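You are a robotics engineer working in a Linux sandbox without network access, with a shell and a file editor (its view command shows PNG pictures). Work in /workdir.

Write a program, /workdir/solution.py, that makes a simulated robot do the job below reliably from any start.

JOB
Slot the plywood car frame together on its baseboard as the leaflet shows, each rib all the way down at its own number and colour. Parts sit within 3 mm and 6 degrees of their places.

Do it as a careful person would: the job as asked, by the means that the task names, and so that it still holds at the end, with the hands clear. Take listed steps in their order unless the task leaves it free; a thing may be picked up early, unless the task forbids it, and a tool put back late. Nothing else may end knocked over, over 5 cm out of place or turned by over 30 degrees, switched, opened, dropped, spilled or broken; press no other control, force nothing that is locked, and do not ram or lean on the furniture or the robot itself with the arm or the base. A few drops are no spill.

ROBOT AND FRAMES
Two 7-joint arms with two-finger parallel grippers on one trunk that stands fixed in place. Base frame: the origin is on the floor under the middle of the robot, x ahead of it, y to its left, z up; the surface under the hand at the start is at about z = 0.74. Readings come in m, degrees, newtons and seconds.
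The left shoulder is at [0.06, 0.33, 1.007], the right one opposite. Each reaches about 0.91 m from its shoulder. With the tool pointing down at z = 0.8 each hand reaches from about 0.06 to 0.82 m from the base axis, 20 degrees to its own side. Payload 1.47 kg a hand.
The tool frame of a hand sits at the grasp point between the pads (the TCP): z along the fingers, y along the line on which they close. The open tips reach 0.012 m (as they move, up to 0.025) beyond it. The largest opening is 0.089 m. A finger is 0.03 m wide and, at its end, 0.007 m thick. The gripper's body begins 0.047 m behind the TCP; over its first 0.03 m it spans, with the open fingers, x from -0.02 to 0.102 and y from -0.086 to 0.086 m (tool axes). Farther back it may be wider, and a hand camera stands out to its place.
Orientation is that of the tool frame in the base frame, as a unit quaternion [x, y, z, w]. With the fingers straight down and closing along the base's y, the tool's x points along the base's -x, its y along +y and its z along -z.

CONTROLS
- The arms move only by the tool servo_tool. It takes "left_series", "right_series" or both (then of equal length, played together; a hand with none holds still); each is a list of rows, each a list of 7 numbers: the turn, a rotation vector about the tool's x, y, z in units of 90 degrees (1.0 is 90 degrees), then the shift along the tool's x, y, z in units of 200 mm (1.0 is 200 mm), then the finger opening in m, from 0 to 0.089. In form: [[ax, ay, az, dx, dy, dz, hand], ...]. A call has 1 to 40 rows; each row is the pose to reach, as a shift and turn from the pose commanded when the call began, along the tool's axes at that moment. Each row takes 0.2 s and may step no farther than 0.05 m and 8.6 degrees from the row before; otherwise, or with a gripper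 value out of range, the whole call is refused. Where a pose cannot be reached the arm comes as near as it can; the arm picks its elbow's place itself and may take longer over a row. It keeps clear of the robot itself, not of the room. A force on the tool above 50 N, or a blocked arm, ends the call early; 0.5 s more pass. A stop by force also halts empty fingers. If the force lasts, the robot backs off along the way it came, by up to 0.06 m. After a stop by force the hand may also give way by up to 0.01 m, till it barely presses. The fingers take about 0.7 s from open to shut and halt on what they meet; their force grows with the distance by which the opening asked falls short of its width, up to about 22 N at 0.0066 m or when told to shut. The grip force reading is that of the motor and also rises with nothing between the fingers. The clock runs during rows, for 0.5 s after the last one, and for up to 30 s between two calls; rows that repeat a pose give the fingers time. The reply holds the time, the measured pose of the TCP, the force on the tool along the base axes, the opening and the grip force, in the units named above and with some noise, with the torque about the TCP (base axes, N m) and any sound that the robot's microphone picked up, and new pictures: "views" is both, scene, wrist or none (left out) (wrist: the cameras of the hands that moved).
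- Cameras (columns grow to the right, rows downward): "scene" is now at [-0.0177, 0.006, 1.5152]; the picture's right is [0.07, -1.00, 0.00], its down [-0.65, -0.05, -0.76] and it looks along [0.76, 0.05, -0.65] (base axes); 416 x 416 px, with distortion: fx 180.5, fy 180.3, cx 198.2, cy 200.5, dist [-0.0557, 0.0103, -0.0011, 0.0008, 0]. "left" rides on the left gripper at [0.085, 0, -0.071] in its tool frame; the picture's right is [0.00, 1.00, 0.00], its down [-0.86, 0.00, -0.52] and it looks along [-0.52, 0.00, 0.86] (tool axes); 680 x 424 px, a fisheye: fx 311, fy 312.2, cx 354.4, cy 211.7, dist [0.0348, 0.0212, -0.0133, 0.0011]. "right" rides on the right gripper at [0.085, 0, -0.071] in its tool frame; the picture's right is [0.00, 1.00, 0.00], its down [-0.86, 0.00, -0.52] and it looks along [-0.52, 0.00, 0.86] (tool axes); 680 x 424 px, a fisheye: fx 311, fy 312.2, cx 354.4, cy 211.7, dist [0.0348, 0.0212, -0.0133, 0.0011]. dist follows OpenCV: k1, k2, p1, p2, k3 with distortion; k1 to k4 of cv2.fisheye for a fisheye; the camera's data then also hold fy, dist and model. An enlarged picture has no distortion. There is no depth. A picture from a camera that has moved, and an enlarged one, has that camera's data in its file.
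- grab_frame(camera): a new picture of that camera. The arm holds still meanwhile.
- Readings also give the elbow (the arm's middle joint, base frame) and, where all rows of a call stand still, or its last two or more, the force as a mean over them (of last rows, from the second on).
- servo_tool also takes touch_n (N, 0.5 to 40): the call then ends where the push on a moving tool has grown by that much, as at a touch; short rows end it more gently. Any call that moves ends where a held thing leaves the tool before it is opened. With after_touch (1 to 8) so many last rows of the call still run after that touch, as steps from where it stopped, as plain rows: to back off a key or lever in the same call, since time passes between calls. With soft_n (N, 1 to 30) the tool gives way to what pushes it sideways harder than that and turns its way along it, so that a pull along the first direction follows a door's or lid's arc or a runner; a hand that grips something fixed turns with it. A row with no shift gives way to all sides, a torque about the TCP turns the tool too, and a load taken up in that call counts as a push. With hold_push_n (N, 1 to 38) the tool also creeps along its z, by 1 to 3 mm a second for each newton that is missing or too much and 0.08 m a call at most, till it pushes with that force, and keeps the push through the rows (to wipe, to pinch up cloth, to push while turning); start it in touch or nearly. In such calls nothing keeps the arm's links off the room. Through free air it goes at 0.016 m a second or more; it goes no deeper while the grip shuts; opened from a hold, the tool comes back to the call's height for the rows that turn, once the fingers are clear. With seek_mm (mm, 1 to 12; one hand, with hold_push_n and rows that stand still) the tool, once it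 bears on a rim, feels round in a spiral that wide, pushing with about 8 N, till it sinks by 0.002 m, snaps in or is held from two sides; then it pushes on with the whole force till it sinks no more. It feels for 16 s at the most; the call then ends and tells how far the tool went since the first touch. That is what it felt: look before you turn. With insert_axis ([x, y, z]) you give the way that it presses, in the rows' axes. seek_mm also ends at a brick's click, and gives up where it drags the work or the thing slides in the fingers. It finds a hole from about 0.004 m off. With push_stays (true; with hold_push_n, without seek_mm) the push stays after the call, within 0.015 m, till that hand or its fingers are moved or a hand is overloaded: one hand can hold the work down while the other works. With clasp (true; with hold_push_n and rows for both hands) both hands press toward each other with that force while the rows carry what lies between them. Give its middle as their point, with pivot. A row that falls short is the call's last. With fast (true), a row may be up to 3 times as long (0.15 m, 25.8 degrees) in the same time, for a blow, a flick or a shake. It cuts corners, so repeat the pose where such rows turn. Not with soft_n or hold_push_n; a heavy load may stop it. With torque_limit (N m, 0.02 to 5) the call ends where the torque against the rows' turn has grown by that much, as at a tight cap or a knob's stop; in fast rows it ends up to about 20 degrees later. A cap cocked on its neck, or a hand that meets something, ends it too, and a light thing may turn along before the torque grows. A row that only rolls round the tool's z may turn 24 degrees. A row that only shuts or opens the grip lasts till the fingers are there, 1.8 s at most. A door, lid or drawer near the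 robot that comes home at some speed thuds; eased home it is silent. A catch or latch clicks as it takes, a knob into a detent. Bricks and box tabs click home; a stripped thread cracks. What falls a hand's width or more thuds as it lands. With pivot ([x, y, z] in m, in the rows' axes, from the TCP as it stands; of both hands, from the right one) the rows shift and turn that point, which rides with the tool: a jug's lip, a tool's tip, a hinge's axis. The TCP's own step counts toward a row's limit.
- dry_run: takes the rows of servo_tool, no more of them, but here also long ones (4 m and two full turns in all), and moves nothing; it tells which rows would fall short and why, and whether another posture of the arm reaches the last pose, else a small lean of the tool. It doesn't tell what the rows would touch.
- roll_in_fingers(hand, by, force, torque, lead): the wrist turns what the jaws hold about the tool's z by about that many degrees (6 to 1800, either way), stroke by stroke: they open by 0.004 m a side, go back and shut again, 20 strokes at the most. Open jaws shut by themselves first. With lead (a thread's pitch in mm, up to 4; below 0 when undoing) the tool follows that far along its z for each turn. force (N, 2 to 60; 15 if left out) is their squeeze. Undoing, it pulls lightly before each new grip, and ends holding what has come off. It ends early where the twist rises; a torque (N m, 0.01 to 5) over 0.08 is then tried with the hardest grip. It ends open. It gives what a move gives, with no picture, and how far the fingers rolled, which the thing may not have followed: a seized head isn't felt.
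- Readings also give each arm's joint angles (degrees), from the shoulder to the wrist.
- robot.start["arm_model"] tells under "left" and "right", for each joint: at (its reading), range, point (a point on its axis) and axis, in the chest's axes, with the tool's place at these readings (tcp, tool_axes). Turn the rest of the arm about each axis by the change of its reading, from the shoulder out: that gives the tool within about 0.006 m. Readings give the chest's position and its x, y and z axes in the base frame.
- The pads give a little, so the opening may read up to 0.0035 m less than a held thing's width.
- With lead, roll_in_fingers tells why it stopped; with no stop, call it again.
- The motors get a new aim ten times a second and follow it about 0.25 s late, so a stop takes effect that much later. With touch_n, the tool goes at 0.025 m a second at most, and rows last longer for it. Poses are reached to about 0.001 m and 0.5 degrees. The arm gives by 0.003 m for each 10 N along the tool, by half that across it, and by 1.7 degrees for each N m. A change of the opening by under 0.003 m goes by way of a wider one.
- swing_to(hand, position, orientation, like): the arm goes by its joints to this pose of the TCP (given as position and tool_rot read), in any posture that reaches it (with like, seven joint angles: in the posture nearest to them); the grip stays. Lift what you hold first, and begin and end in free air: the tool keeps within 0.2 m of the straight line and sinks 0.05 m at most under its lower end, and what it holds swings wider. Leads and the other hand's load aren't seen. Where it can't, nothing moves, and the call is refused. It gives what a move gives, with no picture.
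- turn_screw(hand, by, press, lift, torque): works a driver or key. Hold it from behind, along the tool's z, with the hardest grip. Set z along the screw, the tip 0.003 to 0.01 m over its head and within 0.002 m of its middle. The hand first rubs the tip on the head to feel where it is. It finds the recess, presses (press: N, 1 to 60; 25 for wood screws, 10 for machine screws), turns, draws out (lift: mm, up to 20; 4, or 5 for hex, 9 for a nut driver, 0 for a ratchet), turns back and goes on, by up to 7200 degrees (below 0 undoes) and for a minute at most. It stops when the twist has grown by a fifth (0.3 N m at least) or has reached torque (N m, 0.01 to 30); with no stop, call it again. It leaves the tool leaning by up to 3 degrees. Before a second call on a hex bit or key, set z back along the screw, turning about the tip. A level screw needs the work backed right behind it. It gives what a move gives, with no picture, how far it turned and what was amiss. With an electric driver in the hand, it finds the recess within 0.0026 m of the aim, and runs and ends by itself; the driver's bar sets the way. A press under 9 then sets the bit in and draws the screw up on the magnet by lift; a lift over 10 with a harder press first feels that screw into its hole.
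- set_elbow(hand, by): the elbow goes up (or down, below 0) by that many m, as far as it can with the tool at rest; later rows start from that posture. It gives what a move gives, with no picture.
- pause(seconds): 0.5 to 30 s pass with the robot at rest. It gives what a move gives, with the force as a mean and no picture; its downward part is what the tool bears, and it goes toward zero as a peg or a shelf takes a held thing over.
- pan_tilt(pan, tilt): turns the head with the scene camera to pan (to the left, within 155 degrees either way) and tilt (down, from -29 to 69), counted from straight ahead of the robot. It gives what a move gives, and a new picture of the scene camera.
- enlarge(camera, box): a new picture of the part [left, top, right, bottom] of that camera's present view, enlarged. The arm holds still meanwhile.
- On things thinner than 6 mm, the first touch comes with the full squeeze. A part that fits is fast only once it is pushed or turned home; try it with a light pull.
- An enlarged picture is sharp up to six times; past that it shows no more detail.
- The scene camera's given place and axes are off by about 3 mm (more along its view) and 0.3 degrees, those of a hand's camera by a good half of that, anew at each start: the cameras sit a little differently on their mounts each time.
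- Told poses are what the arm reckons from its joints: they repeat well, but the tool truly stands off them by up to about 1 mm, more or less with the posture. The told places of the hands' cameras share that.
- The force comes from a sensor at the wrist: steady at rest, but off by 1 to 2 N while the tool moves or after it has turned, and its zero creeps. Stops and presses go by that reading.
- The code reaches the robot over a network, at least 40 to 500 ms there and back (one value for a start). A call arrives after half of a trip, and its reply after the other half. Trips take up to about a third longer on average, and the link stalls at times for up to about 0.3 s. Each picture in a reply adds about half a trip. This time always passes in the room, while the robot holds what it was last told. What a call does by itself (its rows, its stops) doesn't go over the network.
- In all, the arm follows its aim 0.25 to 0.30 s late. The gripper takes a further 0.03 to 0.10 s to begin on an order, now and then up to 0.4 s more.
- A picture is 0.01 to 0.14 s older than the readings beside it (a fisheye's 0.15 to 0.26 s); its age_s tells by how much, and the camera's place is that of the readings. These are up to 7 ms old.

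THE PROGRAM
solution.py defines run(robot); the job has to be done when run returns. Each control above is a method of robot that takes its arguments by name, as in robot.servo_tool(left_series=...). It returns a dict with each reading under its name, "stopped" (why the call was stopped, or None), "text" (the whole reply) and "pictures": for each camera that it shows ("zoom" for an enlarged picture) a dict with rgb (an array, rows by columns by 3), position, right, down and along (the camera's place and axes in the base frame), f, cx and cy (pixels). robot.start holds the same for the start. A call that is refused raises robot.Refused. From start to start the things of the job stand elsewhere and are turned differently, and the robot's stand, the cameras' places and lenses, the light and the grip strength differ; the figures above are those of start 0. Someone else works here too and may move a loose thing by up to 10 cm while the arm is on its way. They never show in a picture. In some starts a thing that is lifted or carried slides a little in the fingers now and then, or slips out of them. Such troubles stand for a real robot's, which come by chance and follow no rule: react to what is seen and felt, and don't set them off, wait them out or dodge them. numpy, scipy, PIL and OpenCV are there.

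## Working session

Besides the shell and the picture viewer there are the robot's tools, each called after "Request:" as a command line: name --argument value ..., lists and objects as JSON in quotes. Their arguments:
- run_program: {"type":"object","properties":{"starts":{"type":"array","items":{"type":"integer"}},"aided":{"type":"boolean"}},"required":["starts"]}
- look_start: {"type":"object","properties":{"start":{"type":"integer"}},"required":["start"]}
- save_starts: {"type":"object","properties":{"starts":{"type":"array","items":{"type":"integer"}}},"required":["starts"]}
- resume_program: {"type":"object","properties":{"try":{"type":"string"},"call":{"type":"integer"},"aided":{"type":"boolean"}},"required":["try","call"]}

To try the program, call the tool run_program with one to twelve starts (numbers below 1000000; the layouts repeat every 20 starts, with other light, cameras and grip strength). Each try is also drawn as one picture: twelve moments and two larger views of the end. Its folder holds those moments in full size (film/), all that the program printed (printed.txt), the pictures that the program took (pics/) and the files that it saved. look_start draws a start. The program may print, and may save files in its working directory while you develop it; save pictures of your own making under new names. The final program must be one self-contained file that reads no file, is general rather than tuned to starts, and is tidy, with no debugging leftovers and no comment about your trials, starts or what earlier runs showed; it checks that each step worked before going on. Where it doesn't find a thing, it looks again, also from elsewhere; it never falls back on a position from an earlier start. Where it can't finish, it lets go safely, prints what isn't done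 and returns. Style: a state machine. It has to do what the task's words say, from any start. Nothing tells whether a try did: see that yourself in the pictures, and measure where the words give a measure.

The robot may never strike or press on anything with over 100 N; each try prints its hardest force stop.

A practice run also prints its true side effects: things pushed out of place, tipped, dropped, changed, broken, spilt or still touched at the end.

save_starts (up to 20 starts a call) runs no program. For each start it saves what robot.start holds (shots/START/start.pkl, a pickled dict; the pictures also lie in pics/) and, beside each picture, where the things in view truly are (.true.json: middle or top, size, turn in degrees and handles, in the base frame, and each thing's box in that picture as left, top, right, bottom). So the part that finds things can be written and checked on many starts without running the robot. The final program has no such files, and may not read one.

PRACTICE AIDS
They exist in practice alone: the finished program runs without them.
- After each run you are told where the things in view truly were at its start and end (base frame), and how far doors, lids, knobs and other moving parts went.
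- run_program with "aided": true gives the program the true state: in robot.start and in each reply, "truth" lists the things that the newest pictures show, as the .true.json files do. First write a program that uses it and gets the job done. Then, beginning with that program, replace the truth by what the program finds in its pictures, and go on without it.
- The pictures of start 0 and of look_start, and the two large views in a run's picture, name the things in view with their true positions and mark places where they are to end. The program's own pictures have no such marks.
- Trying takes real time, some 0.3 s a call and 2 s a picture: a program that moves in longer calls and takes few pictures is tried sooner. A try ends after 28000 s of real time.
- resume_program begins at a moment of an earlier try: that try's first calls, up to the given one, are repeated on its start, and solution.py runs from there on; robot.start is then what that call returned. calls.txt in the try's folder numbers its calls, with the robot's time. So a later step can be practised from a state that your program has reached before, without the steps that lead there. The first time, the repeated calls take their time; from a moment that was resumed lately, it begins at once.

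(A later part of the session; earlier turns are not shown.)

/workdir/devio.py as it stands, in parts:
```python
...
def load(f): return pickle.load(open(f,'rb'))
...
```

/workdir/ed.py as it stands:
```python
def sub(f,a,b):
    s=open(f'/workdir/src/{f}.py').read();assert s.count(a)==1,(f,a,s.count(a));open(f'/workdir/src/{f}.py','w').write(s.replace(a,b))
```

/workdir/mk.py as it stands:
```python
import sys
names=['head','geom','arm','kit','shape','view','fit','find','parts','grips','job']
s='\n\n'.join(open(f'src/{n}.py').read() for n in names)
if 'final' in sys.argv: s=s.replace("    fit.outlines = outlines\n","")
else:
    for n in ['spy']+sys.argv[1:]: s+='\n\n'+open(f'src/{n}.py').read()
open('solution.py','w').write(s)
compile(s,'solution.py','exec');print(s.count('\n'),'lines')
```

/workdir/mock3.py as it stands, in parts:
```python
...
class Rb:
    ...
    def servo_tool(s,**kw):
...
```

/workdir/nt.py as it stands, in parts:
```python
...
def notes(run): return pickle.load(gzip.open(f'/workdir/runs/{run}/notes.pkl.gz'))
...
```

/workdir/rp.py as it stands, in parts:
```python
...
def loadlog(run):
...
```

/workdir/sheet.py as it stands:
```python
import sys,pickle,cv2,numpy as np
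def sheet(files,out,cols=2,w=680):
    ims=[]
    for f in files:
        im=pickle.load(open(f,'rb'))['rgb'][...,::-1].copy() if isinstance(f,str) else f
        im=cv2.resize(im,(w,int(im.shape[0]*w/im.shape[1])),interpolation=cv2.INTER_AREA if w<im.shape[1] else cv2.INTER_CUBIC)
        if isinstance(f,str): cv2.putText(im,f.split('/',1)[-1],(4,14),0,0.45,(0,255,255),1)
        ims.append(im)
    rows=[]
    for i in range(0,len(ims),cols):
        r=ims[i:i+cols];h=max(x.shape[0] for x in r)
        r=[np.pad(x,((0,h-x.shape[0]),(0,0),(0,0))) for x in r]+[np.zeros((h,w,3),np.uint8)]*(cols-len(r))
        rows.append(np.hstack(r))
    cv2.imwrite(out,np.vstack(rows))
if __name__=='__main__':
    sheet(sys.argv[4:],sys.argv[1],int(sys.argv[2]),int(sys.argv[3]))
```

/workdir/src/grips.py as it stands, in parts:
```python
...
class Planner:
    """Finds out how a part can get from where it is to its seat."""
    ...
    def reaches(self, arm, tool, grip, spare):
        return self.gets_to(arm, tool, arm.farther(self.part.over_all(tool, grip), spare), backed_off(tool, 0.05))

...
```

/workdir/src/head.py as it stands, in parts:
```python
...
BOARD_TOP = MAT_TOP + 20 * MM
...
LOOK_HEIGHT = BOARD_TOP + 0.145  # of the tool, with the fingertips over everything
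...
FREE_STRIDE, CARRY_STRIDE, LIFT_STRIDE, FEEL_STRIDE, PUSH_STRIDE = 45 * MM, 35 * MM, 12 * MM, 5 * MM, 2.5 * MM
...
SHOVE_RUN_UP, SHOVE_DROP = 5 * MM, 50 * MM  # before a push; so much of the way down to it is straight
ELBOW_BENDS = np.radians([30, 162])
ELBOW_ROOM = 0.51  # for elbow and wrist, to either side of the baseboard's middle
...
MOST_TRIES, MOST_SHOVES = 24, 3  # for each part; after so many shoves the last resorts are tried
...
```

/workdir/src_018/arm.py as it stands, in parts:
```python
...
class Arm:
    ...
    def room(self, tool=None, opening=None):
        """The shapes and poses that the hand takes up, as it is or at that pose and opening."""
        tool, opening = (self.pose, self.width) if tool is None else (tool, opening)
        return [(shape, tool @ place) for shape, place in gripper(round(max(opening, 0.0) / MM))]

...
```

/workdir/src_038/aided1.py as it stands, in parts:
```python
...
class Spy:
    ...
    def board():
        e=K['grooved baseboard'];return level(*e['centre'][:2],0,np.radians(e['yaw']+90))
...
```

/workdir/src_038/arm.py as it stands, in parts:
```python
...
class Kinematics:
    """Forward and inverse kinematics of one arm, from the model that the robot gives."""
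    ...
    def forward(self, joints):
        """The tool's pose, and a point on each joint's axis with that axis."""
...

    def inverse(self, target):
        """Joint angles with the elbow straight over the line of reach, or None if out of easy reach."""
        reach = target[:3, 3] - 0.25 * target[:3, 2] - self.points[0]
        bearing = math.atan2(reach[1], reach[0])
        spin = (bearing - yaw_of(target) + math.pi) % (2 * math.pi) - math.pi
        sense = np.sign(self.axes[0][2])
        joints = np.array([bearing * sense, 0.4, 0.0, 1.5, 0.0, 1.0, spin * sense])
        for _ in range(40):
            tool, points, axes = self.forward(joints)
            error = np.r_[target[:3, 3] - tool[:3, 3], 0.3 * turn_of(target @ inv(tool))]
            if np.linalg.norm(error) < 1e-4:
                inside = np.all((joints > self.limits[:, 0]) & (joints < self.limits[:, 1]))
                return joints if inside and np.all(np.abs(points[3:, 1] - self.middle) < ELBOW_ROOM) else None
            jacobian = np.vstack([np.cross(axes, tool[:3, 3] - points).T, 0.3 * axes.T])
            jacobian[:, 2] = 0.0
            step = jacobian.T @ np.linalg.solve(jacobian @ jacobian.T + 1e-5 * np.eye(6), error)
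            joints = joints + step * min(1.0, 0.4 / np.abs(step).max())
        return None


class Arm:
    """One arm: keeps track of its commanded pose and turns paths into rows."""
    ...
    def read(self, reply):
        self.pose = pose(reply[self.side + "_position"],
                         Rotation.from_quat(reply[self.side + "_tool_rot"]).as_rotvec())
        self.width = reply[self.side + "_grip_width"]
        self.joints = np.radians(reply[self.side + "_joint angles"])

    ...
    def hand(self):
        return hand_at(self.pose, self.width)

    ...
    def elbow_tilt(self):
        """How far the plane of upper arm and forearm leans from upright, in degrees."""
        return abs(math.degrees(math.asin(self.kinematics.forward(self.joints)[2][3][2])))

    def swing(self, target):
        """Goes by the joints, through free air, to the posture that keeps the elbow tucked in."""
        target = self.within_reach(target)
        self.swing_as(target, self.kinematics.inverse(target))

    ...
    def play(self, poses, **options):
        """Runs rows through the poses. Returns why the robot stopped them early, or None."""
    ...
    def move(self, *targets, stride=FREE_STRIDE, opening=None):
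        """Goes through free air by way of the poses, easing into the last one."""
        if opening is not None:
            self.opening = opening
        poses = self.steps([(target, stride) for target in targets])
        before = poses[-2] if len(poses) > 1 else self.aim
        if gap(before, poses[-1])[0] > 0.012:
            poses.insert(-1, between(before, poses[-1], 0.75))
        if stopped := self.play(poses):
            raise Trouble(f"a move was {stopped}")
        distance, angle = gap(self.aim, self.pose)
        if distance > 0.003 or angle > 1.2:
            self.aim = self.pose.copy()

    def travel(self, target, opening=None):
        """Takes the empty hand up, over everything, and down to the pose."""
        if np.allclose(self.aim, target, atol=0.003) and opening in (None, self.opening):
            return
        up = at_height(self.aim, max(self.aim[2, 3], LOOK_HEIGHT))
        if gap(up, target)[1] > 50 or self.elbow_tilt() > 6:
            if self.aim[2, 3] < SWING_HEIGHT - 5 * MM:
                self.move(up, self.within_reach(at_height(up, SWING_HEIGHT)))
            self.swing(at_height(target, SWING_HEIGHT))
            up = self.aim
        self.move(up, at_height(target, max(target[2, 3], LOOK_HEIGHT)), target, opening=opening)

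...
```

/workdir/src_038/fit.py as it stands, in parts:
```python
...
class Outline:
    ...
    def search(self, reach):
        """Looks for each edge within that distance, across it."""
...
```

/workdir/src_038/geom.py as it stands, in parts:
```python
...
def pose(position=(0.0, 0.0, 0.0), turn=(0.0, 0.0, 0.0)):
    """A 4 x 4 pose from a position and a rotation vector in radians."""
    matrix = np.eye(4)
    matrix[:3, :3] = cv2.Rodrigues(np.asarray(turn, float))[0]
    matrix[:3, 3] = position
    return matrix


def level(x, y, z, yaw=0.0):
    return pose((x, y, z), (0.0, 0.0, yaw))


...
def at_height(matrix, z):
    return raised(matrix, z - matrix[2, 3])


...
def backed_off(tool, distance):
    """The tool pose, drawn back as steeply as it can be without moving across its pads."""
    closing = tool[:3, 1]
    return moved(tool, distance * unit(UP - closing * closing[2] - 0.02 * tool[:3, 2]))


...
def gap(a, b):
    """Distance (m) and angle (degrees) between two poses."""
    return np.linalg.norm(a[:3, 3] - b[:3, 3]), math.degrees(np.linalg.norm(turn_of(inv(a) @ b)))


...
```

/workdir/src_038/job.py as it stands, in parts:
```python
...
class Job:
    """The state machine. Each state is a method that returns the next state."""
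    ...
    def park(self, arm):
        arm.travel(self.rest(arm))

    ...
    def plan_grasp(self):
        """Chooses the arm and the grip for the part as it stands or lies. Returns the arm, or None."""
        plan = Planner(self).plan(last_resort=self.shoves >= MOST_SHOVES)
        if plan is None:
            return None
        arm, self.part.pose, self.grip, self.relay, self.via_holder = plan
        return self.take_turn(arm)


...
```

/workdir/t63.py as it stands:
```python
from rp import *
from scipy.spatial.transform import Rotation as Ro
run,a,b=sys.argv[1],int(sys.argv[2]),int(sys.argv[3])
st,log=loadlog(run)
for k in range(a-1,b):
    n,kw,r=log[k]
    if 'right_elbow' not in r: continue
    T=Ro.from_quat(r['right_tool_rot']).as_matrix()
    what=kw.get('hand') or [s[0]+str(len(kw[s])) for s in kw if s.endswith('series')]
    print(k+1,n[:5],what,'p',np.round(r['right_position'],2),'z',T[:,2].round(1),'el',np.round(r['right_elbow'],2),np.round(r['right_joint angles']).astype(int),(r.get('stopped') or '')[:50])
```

```bash
cd /workdir && cat > t64.py <<'EOF'
import pickle,gzip,glob,numpy as np,re,os,sys
BY=[.105,.155,.155,.005,.155,.055,.005,.105,.055,.055,-.045,.005,.005,.155,.055,.055,.005,.155,.105,.055]
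BX=[.6,.45,.55,.55,.6,.6,.55,.6,.45,.5,.55,.55,.6,.55,.55,.5,.55,.5,.5,.55]
rows=[]
for d in sorted(glob.glob('runs/0[234]*')):
    if not os.path.exists(d+'/log.pkl.gz'): continue
    k=int(d.split('start')[1])%20;st,log=pickle.load(gzip.open(d+'/log.pkl.gz'))
    if 'right_elbow' not in st: continue
    R=[(i+1,e[2]) for i,e in enumerate(log) if 'right_elbow' in e[2]][6:]
    if not R: continue
    i,r=min(R[10:] or R,key=lambda x:x[1]['right_elbow'][1]);bl=[i for i,r in R if 'blocked' in (r.get('stopped') or '')]
    if BY[k]>.1 or bl: rows.append((k,d[5:],'start',st['right_elbow'][1],'min',r['right_elbow'],round(r['right_elbow'][1]-BY[k],3),'call',i,np.round(r['right_joint angles'][:4]).astype(int).tolist(),bl[:3]))
for r in sorted(rows): print(*r)
EOF
time python t64.py; grep -l "pressed on\|wall" runs/*/*.txt 2>/dev/null | head; ls runs/040_start161
```

```text
0 020_start0 start -0.411 min [0.154, -0.333, 1.2892] -0.438 call 418 [-4, 8, 4, 135] []
0 029_start80 start -0.419 min [0.1539, -0.3289, 1.2891] -0.434 call 253 [3, 8, -4, 129] []
1 020_start1 start -0.3491 min [0.0319, -0.3511, 1.3032] -0.506 call 332 [17, -16, -13, 149] []
1 023_start1 start -0.318 min [0.1001, -0.318, 1.3022] -0.473 call 21 [19, -2, -2, 119] []
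1 028_start41 start -0.3508 min [0.076, -0.3531, 1.303] -0.508 call 479 [49, -10, -31, 126] []
1 029_start81 start -0.3267 min [0.056, -0.3472, 1.3039] -0.502 call 272 [21, -12, -16, 140] []
1 036_start101 start -0.3369 min [0.058, -0.3472, 1.304] -0.502 call 255 [22, -11, -16, 140] []
1 037_start121 start -0.358 min [0.05, -0.356, 1.303] -0.511 call 511 [63, -16, -3, 143] []
1 038_start141 start -0.3001 min [0.0431, -0.3459, 1.304] -0.501 call 254 [46, -15, 2, 139] []
1 040_start141 start -0.3001 min [0.114, -0.386, 1.2941] -0.541 call 83 [99, -18, -58, 119] [83, 85, 90]
1 040_start161 start -0.3571 min [0.05, -0.371, 1.3018] -0.526 call 669 [47, -16, -24, 139] [657, 660, 663]
2 020_start2 start -0.3079 min [0.199, -0.334, 1.27] -0.489 call 431 [-6, 18, 11, 124] []
2 024_start2 start -0.226 min [-0.0111, -0.3751, 1.2923] -0.53 call 31 [33, -27, 1, 170] [14, 69, 86]
2 027_start2 start -0.226 min [0.0069, -0.336, 1.3] -0.491 call 25 [17, -20, 11, 140] []
2 028_start42 start -0.318 min [0.1001, -0.3671, 1.3001] -0.522 call 699 [74, -8, -69, 139] [274, 290, 307]
2 029_start82 start -0.3159 min [0.118, -0.332, 1.299] -0.487 call 299 [11, 1, -15, 142] []
2 036_start102 start -0.3011 min [0.179, -0.343, 1.28] -0.498 call 22 [-9, 14, 6, 99] []
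2 037_start122 start -0.324 min [0.0949, -0.334, 1.3031] -0.489 call 630 [34, -4, -26, 138] []
4 026_start24 start -0.3181 min [0.2129, -0.3742, 1.2582] -0.529 call 420 [-32, 26, 55, 126] [420]
4 028_start64 start -0.3238 min [0.265, -0.3431, 1.2219] -0.498 call 790 [-3, 34, -2, 86] []
4 029_start84 start -0.3619 min [0.124, -0.3261, 1.298] -0.481 call 268 [20, 2, -20, 135] []
4 037_start124 start -0.3649 min [0.209, -0.3281, 1.2651] -0.483 call 584 [1, 20, 0, 78] []
4 038_start124 start -0.3649 min [0.1279, -0.33, 1.297] -0.485 call 576 [5, 3, -6, 133] []
4 038_start144 start -0.3349 min [0.1079, -0.3781, 1.297] -0.533 call 110 [-87, 15, 119, 131] [105, 108, 110]
7 028_start67 start -0.3431 min [0.069, -0.362, 1.3031] -0.467 call 329 [51, -12, -32, 138] []
7 029_start87 start -0.367 min [0.1539, -0.329, 1.2888] -0.434 call 255 [2, 8, -4, 129] []
7 038_start147 start -0.4029 min [0.034, -0.3529, 1.3029] -0.458 call 32 [18, -16, -16, 132] []
9 028_start49 start -0.476 min [0.2849, -0.4011, 1.189] -0.456 call 1098 [-17, 42, -1, 72] [971, 988, 991]
13 026_start13 start -0.367 min [0.0461, -0.3489, 1.3041] -0.504 call 412 [55, -15, 1, 143] []
13 028_start73 start -0.353 min [0.126, -0.3338, 1.2971] -0.489 call 536 [-1, 3, -3, 139] []
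13 029_start93 start -0.364 min [0.127, -0.3111, 1.2961] -0.466 call 207 [17, 3, -1, 112] []
13 030_start93 start -0.31 min [0.1269, -0.3111, 1.2959] -0.466 call 65 [17, 4, -1, 112] []
13 031_start93 start -0.311 min [0.1268, -0.3111, 1.2961] -0.466 call 23 [17, 4, -1, 112] []
13 032_start93 start -0.311 min [0.1269, -0.3112, 1.2958] -0.466 call 45 [17, 4, -1, 112] []
13 033_start93 start -0.311 min [0.1271, -0.311, 1.296] -0.466 call 23 [17, 4, -1, 112] []
13 037_start133 start -0.368 min [0.017, -0.3473, 1.3011] -0.502 call 244 [25, -19, 3, 138] []
13 038_start153 start -0.3061 min [0.119, -0.3331, 1.2989] -0.488 call 585 [6, 1, -10, 141] []
17 026_start17 start -0.3279 min [0.0681, -0.3409, 1.304] -0.496 call 486 [16, -9, -14, 148] []
17 040_start157 start -0.366 min [0.009, -0.3511, 1.2999] -0.506 call 228 [23, -21, 0, 147] []
18 026_start18 start -0.3719 min [0.0201, -0.3761, 1.2979] -0.481 call 509 [53, -22, 4, 106] []
18 034_start18 start -0.324 min [0.091, -0.3243, 1.303] -0.429 call 138 [10, -4, 1, 121] []
calls.txt
dev.txt
film
film.png
log.pkl.gz
notes.pkl.gz
pics
printed.txt
solution.py
real	0m3.526s
user	0m3.389s
sys	0m0.102s
```

```bash
cd /workdir && python t63.py 038_start144 96 118 | cut -c1-170; grep -n "hand_over\|Trouble\|REFUSED" runs/038_start144/dev.txt | head -12 | cut -c1-150; sed -n 46,60p runs/040_start141/dev.txt | cut -c1-150; python - <<'EOF'
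import pickle,gzip,glob,numpy as np,os
# elbow drift of the taker in all hand-overs
for d in sorted(glob.glob('runs/0[34]*')):
    if not os.path.exists(d+'/notes.pkl.gz'): continue
    N=[n for n in pickle.load(gzip.open(d+'/notes.pkl.gz')) if n['state']=='hand_over']
    if not N: continue
    st,log=pickle.load(gzip.open(d+'/log.pkl.gz'))
    for n in N:
        sw=[k for k in range(n['n0'],n['n']) if log[k][0]=='swing_to' and 'right_elbow' in log[k][2]];fe=[k for k in range(n['n0'],n['n']) if 'touch_n' in log[k][1]]
        if sw and fe and sw[0]<fe[0]:
            h=log[sw[0]][1]['hand'];a,b=log[fe[0]-3][2],log[fe[0]][2];a=[log[k][2] for k in range(sw[0],fe[0]) if 'right_elbow' in log[k][2]][-1]
            if h=='right' and abs(b[h+'_joint angles'][2])>12 or abs(b[h+'_joint angles'][2])>25: print(d[5:],n['part'][:6],h[0],np.round(a[h+'_position'],2),np.round(a[h+'_joint angles']).astype(int),np.round(b[h+'_joint angles']).astype(int),b[h+'_elbow'][1])
            else: print('.',end='')
EOF
```

```text
96 pause [] p [ 0.54 -0.04  0.92] z [ 0.6  0.4 -0.6] el [ 0.15 -0.28  1.29] [ 25  10   3 144 -10 -25 -66] 
98 servo ['r3'] p [ 0.61 -0.03  0.92] z [ 0.6  0.4 -0.6] el [ 0.2  -0.28  1.27] [ 17  19   7 129 -21 -20 -61] 
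99 pause [] p [ 0.61 -0.03  0.92] z [ 0.6  0.4 -0.6] el [ 0.2  -0.28  1.27] [ 17  20   7 129 -21 -20 -61] 
101 servo ['r20'] p [ 0.66 -0.03  0.84] z [ 0.6  0.4 -0.6] el [ 0.26 -0.25  1.21] [ 21  37   0 118 -22 -27 -60] 
102 servo ['r1'] p [ 0.65 -0.03  0.84] z [ 0.6  0.4 -0.6] el [ 0.26 -0.25  1.21] [ 21  37   0 118 -22 -27 -60] 
103 servo ['r13'] p [ 0.64 -0.03  0.97] z [ 0.6  0.4 -0.6] el [ 0.2  -0.31  1.27] [  0  20  22 120 -34  -9 -52] 
104 servo ['r5'] p [ 0.53 -0.03  1.05] z [ 0.6  0.4 -0.6] el [ 0.1  -0.37  1.3 ] [-96  13 124 134 -50   4 -34] 
105 swing right p [ 0.54 -0.03  1.06] z [ 0.6  0.4 -0.6] el [ 0.11 -0.38  1.3 ] [-88  14 118 131 -47   9 -35] stopped (right hand): the arm was blocked; the com
106 servo ['r1'] p [ 0.54 -0.03  1.06] z [ 0.6  0.4 -0.6] el [ 0.11 -0.38  1.3 ] [-88  14 118 131 -47   9 -35] 
107 servo ['r2'] p [ 0.53 -0.02  1.05] z [ 0.6  0.4 -0.6] el [ 0.1  -0.38  1.3 ] [-91  14 121 132 -51   8 -31] 
108 swing right p [ 0.55 -0.03  1.06] z [ 0.6  0.4 -0.7] el [ 0.11 -0.38  1.3 ] [-85  14 116 130 -46  12 -34] stopped (right hand): the arm was blocked (forearm
109 servo ['r1'] p [ 0.55 -0.03  1.06] z [ 0.6  0.4 -0.7] el [ 0.11 -0.38  1.3 ] [-85  14 116 130 -46  12 -34] 
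110 servo ['r1'] p [ 0.53 -0.02  1.05] z [ 0.6  0.4 -0.7] el [ 0.11 -0.38  1.3 ] [-87  15 119 131 -49  12 -31] stopped in row 1 (right hand): the arm was blocked
111 servo ['r1'] p [ 0.53 -0.02  1.05] z [ 0.6  0.4 -0.7] el [ 0.11 -0.38  1.3 ] [-87  15 119 131 -49  12 -31] 
112 servo ['r1'] p [ 0.53 -0.02  1.05] z [ 0.6  0.4 -0.7] el [ 0.11 -0.38  1.3 ] [-87  15 119 131 -49  12 -31] 
113 swing right p [0.53 0.15 1.05] z [ 0.   0.4 -0.9] el [ 0.2  -0.22  1.24] [ 38  28   2  73  20  64 -56] 
114 servo ['r1'] p [0.53 0.15 1.05] z [ 0.   0.4 -0.9] el [ 0.2  -0.22  1.24] [ 38  28   2  73  20  64 -56] 
115 pause [] p [0.53 0.15 1.05] z [ 0.   0.4 -0.9] el [ 0.2  -0.22  1.24] [ 38  28   2  73  20  64 -56] 
118 servo ['r5'] p [0.62 0.16 1.  ] z [ 0.   0.4 -0.9] el [ 0.27 -0.19  1.16] [ 34  49   3  47  19  70 -59] 
26:Trouble: DROPPED.
34:Trouble: the right arm was stopped: stopped (right hand): the arm was blocked; the commanded pose is now the measured one.
38:Trouble: the right arm was stopped: stopped (right hand): the arm was blocked (forearm on something outside); the commanded pose is now the measure
42:Trouble: a move was stopped in row 1 (right hand): the arm was blocked (forearm on something outside).
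53:Trouble: DROPPED.
67:Trouble: DROPPED.
81:Trouble: DROPPED.
87:   REFUSED swing_to {'position': [0.63, 0.13, 1.05], 'like': [27.59, 36.38, 0.0, 67.48, 51.84, 61.85, 142.39]}
88:   REFUSED swing_to {'position': [0.6, 0.09, 1.05], 'like': [26.49, 30.94, 3.25, 69.69, 30.62, 68.83, -4.21]}
89:   REFUSED swing_to {'position': [0.63, 0.13, 1.05], 'like': [27.59, 36.38, 0.0, 67.48, 51.84, 61.85, 142.39]}
90:280-286 536s carry>hand_over yellow r sh[] w=64.4
91:286-299 556s hand_over>carry yellow l sh[0.89, 0.9, 0.09, 0.13, 0.1, 0.09] part[652.9 157.1 1041.9] w=6.0
102-103 198s recover>put_back first l sh[]
   REFUSED swing_to {'position': [0.38, 0.2, 1.05], 'like': [53.12, -20.52, 0.0, 133.6, -47.22, 88.71, -66.66]}
   STOP 105 200.3 ft hand): the held thing left the tool; the commanded pose 
103-105 200s put_back>EXC first l sh[]
Trouble: the left arm was stopped: stopped (left hand): the held thing left the tool; the commanded pose is now the measured one.
105-107 202s recover>search first l sh[]
107-175 340s search>EXC first r sh[0.17, 0.23, 0.16, 0.07, 0.17, 0.08] part[219.0 228.7 777.4]
SKIP first side profile: the first side profile was not found
175-182 379s locate>grasp second r sh[0.85, 0.84] part[602.8 -34.9 802.5]
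182-184 384s grasp>lift second r sh[] w=5.9/6 at=-0,94 d=30 sc=0 lean=0 z=[-0.0 -0.0 -1.0]
184-185 387s lift>carry second r sh[] w=5.9
185-186 389s carry>align second r sh[] w=5.9
186-194 395s align>insert second r sh[0.96, 0.91, 0.97, 0.95] part[483.0 154.2 835.6] board[449.7 154.2 761.9]
194-195 398s insert>release second r sh[] short=-0.3 F=[-0.2, 0.1, 0.3]
195-197 401s release>verify second r sh[]
.......................040_start141 first  r [0.33 0.07 1.16] [  36  -13   -1  114   51   73 -147] [  99  -18  -58  119   40   58 -175] -0.386
...
```

```bash
cd /workdir && cat > solution.py <<'EOF'
import numpy as np
def show(t,r): print(t,np.round(r['right_position'],4),np.round(r['right_elbow'],3),np.round(r['right_joint angles']).astype(int),r.get('stopped'),r['clock'])
def run(robot):
    show('start',robot.start)
    for k in range(2):
        try: r=robot.set_elbow(hand='right',by=0.1);show('elbow',r);print(r['text'][:200])
        except robot.Refused as e: print('refused',e)
    for k in range(3):
        r=robot.servo_tool(right_series=[[0,0,0,0,0,.025*(i+1)*(1 if k<2 else -1),.03] for i in range(3)]);show('rows',r)
EOF
sed -n 80,86p runs/040_start141/calls.txt | cut -c1-150
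```

```text
80 168.1 s pause
81 168.1 s grab_frame
82 168.2 s enlarge
83 172.6 s servo_tool
84 173.4 s servo_tool
85 175.3 s servo_tool
86 176.1 s servo_tool
```

Request:
resume_program --try "040_start141" --call 83

```text
start 141: the program ran to its end; ended at 178 s after 5 calls; force stops 0; side effects: sb rail0 is still touched; picture: runs/041_start141/film.png
truly, at the start (base frame, m): side profile middle [0.603, 0.345, 0.803], turned -90.0 degrees; side profile middle [0.603, -0.035, 0.803], turned -90.0 degrees; red taped rib middle [0.485, 0.445, 0.775], turned 0.0 degrees; orange taped rib middle [0.485, -0.18, 0.78], turned 0.0 degrees; yellow taped rib middle [0.485, -0.09, 0.784], turned 0.0 degrees; green taped rib middle [0.485, 0.535, 0.796], turned 0.0 degrees; teal taped rib middle [0.485, -0.135, 0.8], turned 0.0 degrees; blue taped rib middle [0.485, 0.4, 0.797], turned 0.0 degrees; purple taped rib middle [0.485, -0.225, 0.789], turned 0.0 degrees; black taped rib middle [0.485, 0.49, 0.784], turned 0.0 degrees; grooved baseboard middle [0.45, 0.155, 0.762], turned -90.0 degrees; frame board middle [0.485, 0.155, 0.752], turned -90.0 degrees; frame leaflet middle [0.774, 0.248, 0.873], turned -91.0 degrees
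truly, at the end (base frame, m): side profile middle [0.349, 0.119, 1.005], turned 35.0 degrees; side profile middle [0.603, -0.035, 0.803], turned -90.0 degrees; red taped rib middle [0.485, 0.445, 0.775], turned 0.0 degrees; orange taped rib middle [0.485, -0.18, 0.78], turned 0.0 degrees; yellow taped rib middle [0.485, -0.09, 0.784], turned 0.0 degrees; green taped rib middle [0.485, 0.535, 0.796], turned 0.0 degrees; teal taped rib middle [0.485, -0.135, 0.8], turned 0.0 degrees; blue taped rib middle [0.485, 0.4, 0.797], turned 0.0 degrees; purple taped rib middle [0.485, -0.225, 0.789], turned 0.0 degrees; black taped rib middle [0.485, 0.49, 0.784], turned 0.0 degrees; grooved baseboard middle [0.45, 0.155, 0.762], turned -90.0 degrees; frame board middle [0.485, 0.155, 0.752], turned -90.0 degrees; frame leaflet middle [0.774, 0.248, 0.873], turned -91.0 degrees
start [0.3613 0.0686 1.1065] [ 0.114 -0.386  1.294] [  99  -18  -58  119   40   58 -175] stopped in row 14 (right hand): the arm was blocked; the commanded pose is now the measured one 172.6
elbow [0.3614 0.0684 1.1064] [ 0.114 -0.386  1.294] [  99  -18  -57  119   40   58 -175] None 173.5
clock: 173.5
left_position: [0.416, 0.1827, 1.0209]
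left_tool_rot: [0.899, 0.122, -0.211, 0.364]
left_wrist_force: [2.2, -2.4, -1.9]
left_torque: [0.23, 0.19, -0.27]
left_grip_width: 0.0688
left_grasp
elbow [0.3614 0.0684 1.1065] [ 0.114 -0.386  1.294] [  99  -18  -57  119   40   58 -175] None 174.4
clock: 174.4
left_position: [0.416, 0.1827, 1.0209]
left_tool_rot: [0.899, 0.122, -0.211, 0.364]
left_wrist_force: [2.2, -2.5, -2.0]
left_torque: [0.21, 0.2, -0.27]
left_grip_width: 0.0688
left_grasp_
rows [0.3574 0.0791 1.0969] [ 0.118 -0.383  1.294] [ 103  -18  -60  120   41   56 -175] None 175.6
rows [0.3529 0.0903 1.088 ] [ 0.124 -0.379  1.293] [ 107  -18  -63  120   41   53 -175] None 176.8
rows [0.3575 0.0792 1.0973] [ 0.124 -0.388  1.292] [ 105  -19  -62  120   39   55 -174] None 178.0
```

```bash
cd /workdir && python - <<'EOF'
from ed import sub
sub('head','ELBOW_BENDS = np.radians([30, 162])','ELBOW_BENDS, UTMOST_ELBOW_BENDS = np.radians([(30, 150), (30, 162)])  # as a rule, and as a last resort')
sub('arm','''    def inverse(self, target):
''','''    def is_cramped(self, joints):
        """Whether the elbow is outside its room at those joint angles."""
        return abs(self.forward(joints)[1][3][1] - self.middle) > ELBOW_ROOM

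    def inverse(self, target):
''')
sub('arm','''    def swing(self, target):
''','''    def needs_swing(self, target):
        """Whether a straight way to that pose is unfit. On such a way the elbow turns only half as far as the hand."""
        joints = self.kinematics.inverse(target)
        return (gap(self.aim, target)[1] > 50 or self.elbow_tilt() > 6 or joints is not None
                and self.kinematics.is_cramped(np.r_[(joints[0] + self.joints[0]) / 2, joints[1:]]))

    def swing(self, target):
''')
sub('arm','''        if gap(up, target)[1] > 50 or self.elbow_tilt() > 6:
''','''        if self.needs_swing(at_height(target, max(target[2, 3], LOOK_HEIGHT))):
''')
sub('arm','''        if stopped := self.play(poses):
''','''        if stopped := self.play(poses):
            if self.kinematics.is_cramped(self.joints):
                self.swing(self.aim)
''')
sub('job','''        plan = Planner(self).plan(last_resort=self.shoves >= MOST_SHOVES)
''','''        last_resort = self.shoves >= MOST_SHOVES
        for arm in self.arms:
            arm.kinematics.limits[3] = UTMOST_ELBOW_BENDS if last_resort else ELBOW_BENDS
        plan = Planner(self).plan(last_resort)
''')
EOF
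cat > src/tuck.py <<'EOF'
def run(robot):
    import pickle,gzip
    robot.start.setdefault('arm_model',MODEL[0])
    arm=Arm.__new__(Arm);arm.robot=robot;arm.side='right';arm.kinematics=Kinematics(dict(robot.start,arm_model=MODEL[0]),'right');arm.kinematics.middle=.155;arm.shoulder=arm.kinematics.points[1]
    arm.opening=.03;arm.read(robot.start);arm.aim=arm.pose.copy()
    def show(t): print(t,arm.pose[:3,3].round(3),np.degrees(arm.joints).round().astype(int),arm.kinematics.forward(arm.joints)[1][3].round(3),arm.kinematics.is_cramped(arm.joints))
    show('start');print(robot.start['right_elbow']);t=backed_off(arm.aim,.05)
    for k in range(3):
        try: arm.move(t,stride=LIFT_STRIDE);show('moved')
        except Trouble as e: print(e);show('trouble')
EOF
python - <<'EOF'
import pickle,gzip,numpy as np,json
st,log=pickle.load(gzip.open('/workdir/runs/040_start141/log.pkl.gz'))
s=open('/workdir/src/tuck.py').read()
open('/workdir/src/tuck.py','w').write('MODEL=['+json.dumps(st['arm_model'],default=lambda a:np.asarray(a).tolist())+']\n'+s)
EOF
python mk.py tuck
```

```text
2068 lines
```

Request:
resume_program --try "040_start141" --call 83

```text
start 141: the program crashed; ended at 173 s after 0 calls; force stops 0; side effects: sb rail0 is still touched; picture: runs/042_start141/film.png
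truly, at the start (base frame, m): side profile middle [0.603, 0.345, 0.803], turned -90.0 degrees; side profile middle [0.603, -0.035, 0.803], turned -90.0 degrees; red taped rib middle [0.485, 0.445, 0.775], turned 0.0 degrees; orange taped rib middle [0.485, -0.18, 0.78], turned 0.0 degrees; yellow taped rib middle [0.485, -0.09, 0.784], turned 0.0 degrees; green taped rib middle [0.485, 0.535, 0.796], turned 0.0 degrees; teal taped rib middle [0.485, -0.135, 0.8], turned 0.0 degrees; blue taped rib middle [0.485, 0.4, 0.797], turned 0.0 degrees; purple taped rib middle [0.485, -0.225, 0.789], turned 0.0 degrees; black taped rib middle [0.485, 0.49, 0.784], turned 0.0 degrees; grooved baseboard middle [0.45, 0.155, 0.762], turned -90.0 degrees; frame board middle [0.485, 0.155, 0.752], turned -90.0 degrees; frame leaflet middle [0.774, 0.248, 0.873], turned -91.0 degrees
truly, at the end (base frame, m): side profile middle [0.349, 0.119, 1.005], turned 35.0 degrees; side profile middle [0.603, -0.035, 0.803], turned -90.0 degrees; red taped rib middle [0.485, 0.445, 0.775], turned 0.0 degrees; orange taped rib middle [0.485, -0.18, 0.78], turned 0.0 degrees; yellow taped rib middle [0.485, -0.09, 0.784], turned 0.0 degrees; green taped rib middle [0.485, 0.535, 0.796], turned 0.0 degrees; teal taped rib middle [0.485, -0.135, 0.8], turned 0.0 degrees; blue taped rib middle [0.485, 0.4, 0.797], turned 0.0 degrees; purple taped rib middle [0.485, -0.225, 0.789], turned 0.0 degrees; black taped rib middle [0.485, 0.49, 0.784], turned 0.0 degrees; grooved baseboard middle [0.45, 0.155, 0.762], turned -90.0 degrees; frame board middle [0.485, 0.155, 0.752], turned -90.0 degrees; frame leaflet middle [0.774, 0.248, 0.873], turned -91.0 degrees
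in _run_code
          ~~~~~~~~~~~~~~^^^^^^^^^^^^^^^
  File "<frozen runpy>", line 294, in run_path
  File "<frozen runpy>", line 98, in _run_module_code
  File "<frozen runpy>", line 88, in _run_code
  File "solution.py", line 2058, in <module>
    MODEL=[{"left": {"at": [77.45, -52.39, -48.66, 127.72, -36.5, 92.34, -139.01], "range": [[-175.0, 175.0], [-116.0, 118.0], [-175.0, 175.0], [-3.0, 181.0], [-175.0, 175.0], [-95.0, 178.0], [-175.0, 175.0]], "point": [[0.06, 0.33, 0.0], [0.06, 0.33, 0.0], [0.0096, 0.5566, 0.1788], [0.0526, 0.5445, 0.2063], [0.3393, 0.3565, 0.2824], [0.3393, 0.3565, 0.2824], [0.3966, 0.3066, 0.1854]], "axis": [[0.0, 0.0, -1.0], [0.9761, 0.2172, 0.0], [0.1721, -0.7733, -0.6102], [0.5453, 0.5907, -0.5948], [-0.7542, 0.6554, -0.0406], [0.6559, 0.7548, -0.0005], [0.0006, 0.0002, 1.0]], "slides": [false, false, false, false, false, false, false], "tcp": [0.3965, 0.3066, 0.0356], "tool_axes": [[-1.0, 0.0, 0.0006], [0.0, 1.0, -0.0002], [-0.0006, -0.0002, -1.0]]}, "right": {"at": [14.69, 3.18, 14.95, 102.73, -0.86, 74.2, -150.14], "range": [[-175.0, 175.0], [-116.0, 118.0], [-175.0, 175.0], [-3.0, 181.0], [-175.0, 175.0], [-95.0, 178.0], [-175.0, 175.0]], "point": [[0.06, -0.33, 0.0], [0.06, -0.33, 0.0], [0.0757, -0.3259, 0.2925], [0.1213, -0.2999, 0.2897], [0.426, -0.1264, 0.2711], [0.426, -0.1264, 0.2711], [0.4919, -0.0886, 0.174]], "axis": [[0.0, 0.0, 1.0], [-0.2536, 0.9673, 0.0], [0.0537, 0.0141, 0.9985], [-0.4941, 0.8693, 0.0143], [0.8346, 0.4789, -0.2723], [-0.4977, 0.8673, -0.0001], [0.0, -0.0001, -1.0]], "slides": [false, false, false, false, false, false, false], "tcp": [0.4919, -0.0886, 0.0242], "tool_axes": [[-1.0, 0.0001, 0.0], [0.0001, 1.0, -0.0001], [0.0, -0.0001, -1.0]]}}]
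                                                                                                                                                                                                                                                                                                                                                                                                                                                                                                                                                                                                        ^^^^^
NameError: name 'false' is not defined. Did you mean: 'False'?
```

```bash
cd /workdir && sed -i '1s/false/False/g' src/tuck.py && python mk.py tuck
```

```text
2068 lines
```

Request:
resume_program --try "040_start141" --call 83

```text
start 141: the program ran to its end; ended at 184 s after 6 calls; force stops 0; side effects: sb rail0 is still touched; picture: runs/043_start141/film.png
truly, at the start (base frame, m): side profile middle [0.603, 0.345, 0.803], turned -90.0 degrees; side profile middle [0.603, -0.035, 0.803], turned -90.0 degrees; red taped rib middle [0.485, 0.445, 0.775], turned 0.0 degrees; orange taped rib middle [0.485, -0.18, 0.78], turned 0.0 degrees; yellow taped rib middle [0.485, -0.09, 0.784], turned 0.0 degrees; green taped rib middle [0.485, 0.535, 0.796], turned 0.0 degrees; teal taped rib middle [0.485, -0.135, 0.8], turned 0.0 degrees; blue taped rib middle [0.485, 0.4, 0.797], turned 0.0 degrees; purple taped rib middle [0.485, -0.225, 0.789], turned 0.0 degrees; black taped rib middle [0.485, 0.49, 0.784], turned 0.0 degrees; grooved baseboard middle [0.45, 0.155, 0.762], turned -90.0 degrees; frame board middle [0.485, 0.155, 0.752], turned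 -90.0 degrees; frame leaflet middle [0.774, 0.248, 0.873], turned -91.0 degrees
truly, at the end (base frame, m): side profile middle [0.349, 0.119, 1.005], turned 35.0 degrees; side profile middle [0.603, -0.035, 0.803], turned -90.0 degrees; red taped rib middle [0.485, 0.445, 0.775], turned 0.0 degrees; orange taped rib middle [0.485, -0.18, 0.78], turned 0.0 degrees; yellow taped rib middle [0.485, -0.09, 0.784], turned 0.0 degrees; green taped rib middle [0.485, 0.535, 0.796], turned 0.0 degrees; teal taped rib middle [0.485, -0.135, 0.8], turned 0.0 degrees; blue taped rib middle [0.485, 0.4, 0.797], turned 0.0 degrees; purple taped rib middle [0.485, -0.225, 0.789], turned 0.0 degrees; black taped rib middle [0.485, 0.49, 0.784], turned 0.0 degrees; grooved baseboard middle [0.45, 0.155, 0.762], turned -90.0 degrees; frame board middle [0.485, 0.155, 0.752], turned -90.0 degrees; frame leaflet middle [0.774, 0.248, 0.873], turned -91.0 degrees
start [0.361 0.069 1.106] [  99  -18  -58  119   40   58 -175] [ 0.114 -0.386  1.294] True
[0.1139, -0.3859, 1.2938]
the right arm was stopped: stopped (right hand): the arm was blocked (forearm on something outside); the commanded pose is now the measured one
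trouble [0.352 0.065 1.113] [  95  -18  -54  119   40   61 -159] [ 0.108 -0.387  1.295] True
a move was stopped in row 3 (right hand): the arm was blocked (forearm on something outside)
trouble [0.395 0.123 1.113] [  36    4    1  102   53   70 -169] [ 0.118 -0.287  1.296] False
the right arm was stopped: stopped (right hand): the arm was blocked (forearm on something outside); the commanded pose is now the measured one
trouble [0.366 0.038 1.134] [  83  -16  -47  115   42   68 -165] [ 0.093 -0.381  1.299] True
```

```bash
cd /workdir && python - <<'EOF'
from ed import sub
sub('arm','''            if self.kinematics.is_cramped(self.joints):
                self.swing(self.aim)
''','''            if self.kinematics.is_cramped(self.joints) and self.reaches(self.aim):
                self.swing(self.aim)
''')
import pickle,gzip,numpy as np
from scipy.spatial.transform import Rotation as Ro
st,log=pickle.load(gzip.open('/workdir/runs/040_start161/log.pkl.gz'))
r=log[653][2];rows=log[656][1]['right_series']
open('/workdir/src/tuck.py','w').write(f'''
def run(robot):
    job=Job(robot);arm=job.arms[1];job.board.pose=level(.45,.155,BOARD_TOP)
    for a in job.arms: a.kinematics.middle=.155;job.park(a)
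    A=pose({list(map(float,r['right_position']))},Rotation.from_quat({list(map(float,r['right_tool_rot']))}).as_rotvec());row=np.array({rows[-1]})
    B=A@pose(row[3:6]*.2,row[:3]*math.pi/2)
    def show(t): print(t,arm.pose[:3,3].round(3),np.degrees(arm.joints).round().astype(int),arm.kinematics.forward(arm.joints)[1][3].round(3),arm.kinematics.is_cramped(arm.joints))
    arm.kinematics.limits[3]=UTMOST_ELBOW_BENDS
    arm.travel(A);show('A');print(arm.needs_swing(B))
    arm.travel(B);show('B guarded');arm.travel(A);show('A')
    for k in range(2):
        try: arm.move(B);show('B straight')
        except Trouble as e: print(e);show('trouble')
    job.park(arm)
''')
EOF
python mk.py tuck
```

```text
2071 lines
```

Request:
run_program --starts '[161]'

```text
start 161: the program crashed; ended at 16 s after 7 calls; force stops 0; side effects: none; picture: runs/044_start161/film.png
truly, at the start (base frame, m): side profile middle [0.603, 0.345, 0.803], turned -90.0 degrees; side profile middle [0.603, -0.035, 0.803], turned -90.0 degrees; red taped rib middle [0.485, 0.445, 0.775], turned 0.0 degrees; orange taped rib middle [0.485, -0.18, 0.78], turned 0.0 degrees; yellow taped rib middle [0.485, -0.09, 0.784], turned 0.0 degrees; green taped rib middle [0.485, 0.535, 0.796], turned 0.0 degrees; teal taped rib middle [0.485, -0.135, 0.8], turned 0.0 degrees; blue taped rib middle [0.485, 0.4, 0.797], turned 0.0 degrees; purple taped rib middle [0.485, -0.225, 0.789], turned 0.0 degrees; black taped rib middle [0.485, 0.49, 0.784], turned 0.0 degrees; grooved baseboard middle [0.45, 0.155, 0.762], turned -90.0 degrees; frame board middle [0.485, 0.155, 0.752], turned -90.0 degrees; frame leaflet middle [0.774, 0.248, 0.873], turned -91.0 degrees
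truly, at the end (base frame, m): side profile middle [0.603, 0.345, 0.803], turned -90.0 degrees; side profile middle [0.603, -0.035, 0.803], turned -90.0 degrees; red taped rib middle [0.485, 0.445, 0.775], turned 0.0 degrees; orange taped rib middle [0.485, -0.18, 0.78], turned 0.0 degrees; yellow taped rib middle [0.485, -0.09, 0.784], turned 0.0 degrees; green taped rib middle [0.485, 0.535, 0.796], turned 0.0 degrees; teal taped rib middle [0.485, -0.135, 0.8], turned 0.0 degrees; blue taped rib middle [0.485, 0.4, 0.797], turned 0.0 degrees; purple taped rib middle [0.485, -0.225, 0.789], turned 0.0 degrees; black taped rib middle [0.485, 0.49, 0.784], turned 0.0 degrees; frame leaflet middle [0.774, 0.248, 0.873], turned -91.0 degrees; grooved baseboard middle [0.45, 0.155, 0.762], turned -90.0 degrees; frame board middle [0.485, 0.155, 0.752], turned -90.0 degrees
A [0.438 0.146 0.917] [ 54  20   5 106 -40  45  86] [ 0.143 -0.207  1.265] False
False
Traceback (most recent call last):
  File "solution.py", line 2067, in run
    arm.travel(B);show('B guarded');arm.travel(A);show('A')
    ~~~~~~~~~~^^^
  File "solution.py", line 374, in travel
    self.move(up, at_height(target, max(target[2, 3], LOOK_HEIGHT)), target, opening=opening)
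    ~~~~~~~~~^^^^^^^^^^^^^^^^^^^^^^^^^^^^^^^^^^^^^^^^^^^^^^^^^^^^^^^^^^^^^^^^^^^^^^^^^^^^^^^^
  File "solution.py", line 359, in move
    raise Trouble(f"a move was {stopped}")
<run_path>.Trouble: a move was stopped in row 11 (right hand): the arm was blocked
```

```bash
cd /workdir && cat runs/044_start161/calls.txt | tail -3; cat > t65.py <<'EOF'
from rp import *
from scipy.spatial.transform import Rotation as Ro
import math
st,log=loadlog('040_start161');K=m.Kinematics(st,'right');K.middle=.155;K.limits[3]=m.UTMOST_ELBOW_BENDS
r=log[653][2];rows=np.array(log[656][1]['right_series']);A=m.pose(r['right_position'],Ro.from_quat(r['right_tool_rot']).as_rotvec())
for row in rows[[0,3,6,8,9,10]]:
    B=A@m.pose(row[3:6]*.2,row[:3]*math.pi/2);q=K.inverse(B);print(B[:3,3],B[:3,2],None if q is None else (np.degrees(q).round(),K.forward(q)[1][3]*100))
for q in ([45,-16,-26,148,-30,28,42],[36,-16,0,148,-30,28,42],[36,-20,0,148,-30,28,42],[22,-11,-16,140,0,40,0]): print(q,K.forward(np.radians(q))[1][2:5]*100)
EOF
python t65.py
```

```text
5 11.8 s servo_tool
6 14.3 s servo_tool
7 15.6 s swing_to
[0.44 0.1  0.92] [ 0.49 -0.   -0.87] (array([ 55.,  14.,   0., 115., -38.,  40.,  82.]), array([ 12.96, -23.2 , 127.94]))
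[ 0.46 -0.03  0.92] [ 0.44 -0.   -0.9 ] (array([ 41.,  -2.,   0., 134., -34.,  31.,  68.]), array([  9.31, -30.1 , 130.14]))
[ 0.47 -0.16  0.92] [ 0.39 -0.   -0.92] (array([ 24., -13.,   0., 147., -21.,  26.,  41.]), array([  4.81, -33.51, 130.44]))
[ 0.48 -0.25  0.92] [ 0.36 -0.   -0.93] (array([ 11., -16.,   0., 150.,  -9.,  26.,  19.]), array([  3.06, -33.58, 130.32]))
[ 0.48 -0.28  0.92] [ 0.34 -0.   -0.94] (array([  7., -16.,   0., 150.,  -5.,  27.,  11.]), array([  2.95, -33.34, 130.31]))
[ 0.49 -0.3   0.92] [ 0.34 -0.   -0.94] (array([  5., -16.,   0., 149.,  -4.,  27.,   8.]), array([  2.99, -33.25, 130.32]))
[45, -16, -26, 148, -30, 28, 42] [[  0.28 -38.69 128.87]
 [  5.13 -37.11 130.17]
 [ 32.76 -24.81 112.32]]
[36, -16, 0, 148, -30, 28, 42] [[ -0.54 -37.72 128.87]
 [  3.56 -34.76 130.32]
 [ 28.34 -16.75 113.16]]
[36, -20, 0, 148, -30, 28, 42] [[ -2.11 -38.86 128.24]
 [  1.89 -35.97 130.03]
 [ 27.58 -17.3  115.06]]
[22, -11, -16, 140, 0, 40, 0] [[  0.81 -35.07 129.47]
 [  5.96 -34.56 130.43]
 [ 37.06 -30.31 114.69]]
```

```bash
cd /workdir && python - <<'EOF'
from ed import sub
sub('arm','''        """Whether a straight way to that pose is unfit. On such a way the elbow turns only half as far as the hand."""
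        joints = self.kinematics.inverse(target)
        return (gap(self.aim, target)[1] > 50 or self.elbow_tilt() > 6 or joints is not None
                and self.kinematics.is_cramped(np.r_[(joints[0] + self.joints[0]) / 2, joints[1:]]))
''','''        """Whether a straight way to that pose turns the hand too far or takes the elbow out of its room."""
        joints = self.kinematics.inverse(target)
        if joints is None or gap(self.aim, target)[1] > 50 or self.elbow_tilt() > 6:
            return True
        lag = ELBOW_LAG * (self.joints[0] - joints[0])
        return self.kinematics.is_cramped(joints + (lag, 0.0, -lag, 0.0, 0.0, 0.0, 0.0))
''')
sub('head','''WRIST_ROOM =''','''ELBOW_LAG = 0.6  # the share of a sideways turn that the upper arm leaves to its roll, on a straight way
WRIST_ROOM =''')
EOF
grep -n "def travel" -A14 src/arm.py
```

```text
201:    def travel(self, target, opening=None):
202-        """Takes the empty hand up, over everything, and down to the pose."""
203-        if np.allclose(self.aim, target, atol=0.003) and opening in (None, self.opening):
204-            return
205-        up = at_height(self.aim, max(self.aim[2, 3], LOOK_HEIGHT))
206-        if self.needs_swing(at_height(target, max(target[2, 3], LOOK_HEIGHT))):
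207-            if self.aim[2, 3] < SWING_HEIGHT - 5 * MM:
208-                self.move(up, self.within_reach(at_height(up, SWING_HEIGHT)))
209-            self.swing(at_height(target, SWING_HEIGHT))
210-            up = self.aim
211-        self.move(up, at_height(target, max(target[2, 3], LOOK_HEIGHT)), target, opening=opening)
212-
213-    def feel(self, legs, force):
214-        """Goes along the legs till the push grows by that force. Returns True at a touch."""
215-        return self.play(self.steps(legs), touch_n=force) is not None
```

```bash
cd /workdir && python - <<'EOF'
from ed import sub
sub('arm','''self.needs_swing(at_height(target, max(target[2, 3], LOOK_HEIGHT)))''','''self.needs_swing(target)''')
EOF
python mk.py tuck
```

```text
2074 lines
```

Request:
run_program --starts '[161]'

```text
start 161: the program ran to its end; ended at 24 s after 12 calls; force stops 0; side effects: none; picture: runs/045_start161/film.png
truly, at the start (base frame, m): side profile middle [0.603, 0.345, 0.803], turned -90.0 degrees; side profile middle [0.603, -0.035, 0.803], turned -90.0 degrees; red taped rib middle [0.485, 0.445, 0.775], turned 0.0 degrees; orange taped rib middle [0.485, -0.18, 0.78], turned 0.0 degrees; yellow taped rib middle [0.485, -0.09, 0.784], turned 0.0 degrees; green taped rib middle [0.485, 0.535, 0.796], turned 0.0 degrees; teal taped rib middle [0.485, -0.135, 0.8], turned 0.0 degrees; blue taped rib middle [0.485, 0.4, 0.797], turned 0.0 degrees; purple taped rib middle [0.485, -0.225, 0.789], turned 0.0 degrees; black taped rib middle [0.485, 0.49, 0.784], turned 0.0 degrees; grooved baseboard middle [0.45, 0.155, 0.762], turned -90.0 degrees; frame board middle [0.485, 0.155, 0.752], turned -90.0 degrees; frame leaflet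 middle [0.774, 0.248, 0.873], turned -91.0 degrees
truly, at the end (base frame, m): side profile middle [0.603, 0.345, 0.803], turned -90.0 degrees; side profile middle [0.603, -0.035, 0.803], turned -90.0 degrees; red taped rib middle [0.485, 0.445, 0.775], turned 0.0 degrees; orange taped rib middle [0.485, -0.18, 0.78], turned 0.0 degrees; yellow taped rib middle [0.485, -0.09, 0.784], turned 0.0 degrees; green taped rib middle [0.485, 0.535, 0.796], turned 0.0 degrees; teal taped rib middle [0.485, -0.135, 0.8], turned 0.0 degrees; blue taped rib middle [0.485, 0.4, 0.797], turned 0.0 degrees; purple taped rib middle [0.485, -0.225, 0.789], turned 0.0 degrees; black taped rib middle [0.485, 0.49, 0.784], turned 0.0 degrees; frame leaflet middle [0.774, 0.248, 0.873], turned -91.0 degrees; grooved baseboard middle [0.45, 0.155, 0.762], turned -90.0 degrees; frame board middle [0.485, 0.155, 0.752], turned -90.0 degrees
A [0.439 0.145 0.917] [ 54  20   5 106 -40  45  86] [ 0.144 -0.208  1.265] False
True
B guarded [ 0.486 -0.295  0.917] [  5 -16   0 149  -4  27   8] [ 0.03  -0.332  1.303] False
A [0.439 0.145 0.918] [ 26  24  37 105 -54  52  93] [ 0.187 -0.231  1.258] False
B straight [ 0.485 -0.295  0.918] [  4 -16   1 150  -3  27   7] [ 0.029 -0.331  1.303] False
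B straight [ 0.485 -0.295  0.918] [  4 -16   1 150  -3  27   7] [ 0.029 -0.331  1.303] False
```

```bash
cd /workdir && python mk.py && timeout 300 python mock1.py 1 2 2>&1 | cut -c1-200; python mk.py final && awk 'length>120' solution.py; python - <<'EOF'
import ast,re
s=open('/workdir/solution.py').read();t=ast.parse(s)
names=set()
for n in ast.walk(t):
    if isinstance(n,(ast.FunctionDef,ast.ClassDef)): names.add(n.name)
    elif isinstance(n,ast.Name) and isinstance(n.ctx,ast.Store): names.add(n.id)
    elif isinstance(n,ast.Attribute) and isinstance(n.ctx,ast.Store): names.add(n.attr)
    elif isinstance(n,ast.alias): names.add(n.asname or n.name)
    elif isinstance(n,ast.arg): names.add(n.arg)
print('used once:',[n for n in names if len(re.findall(r'\b'+re.escape(n)+r'\b',s))<2])
print([l for l in s.split('\n') if re.search(r'open\(|truth|pickle|imwrite|start \d|debug|TODO',l)])
EOF
rm -rf src_046 && cp -r src src_046 && cp solution.py solution_046.py
```

```text
2058 lines
The frame is complete.
[['purple', 'r', 'z=[0.2', '-0.0', '-1.0]']]
1 0.45 0.155 t 348 calls 299
The frame is complete.
[['second', 'r', 'z=[0.0', '0.5', '-0.9]'], ['red', 'l', 'z=[-0.3', '-0.0', '-1.0]'], ['teal', 'r', 'z=[0.3', '-0.0', '-1.0]'], ['purple', 'r', 'z=[0.6', '-0.0', '-0.8]']]
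2 0.55 0.155 t 348 calls 299
1985 lines
used once: []
[]
```

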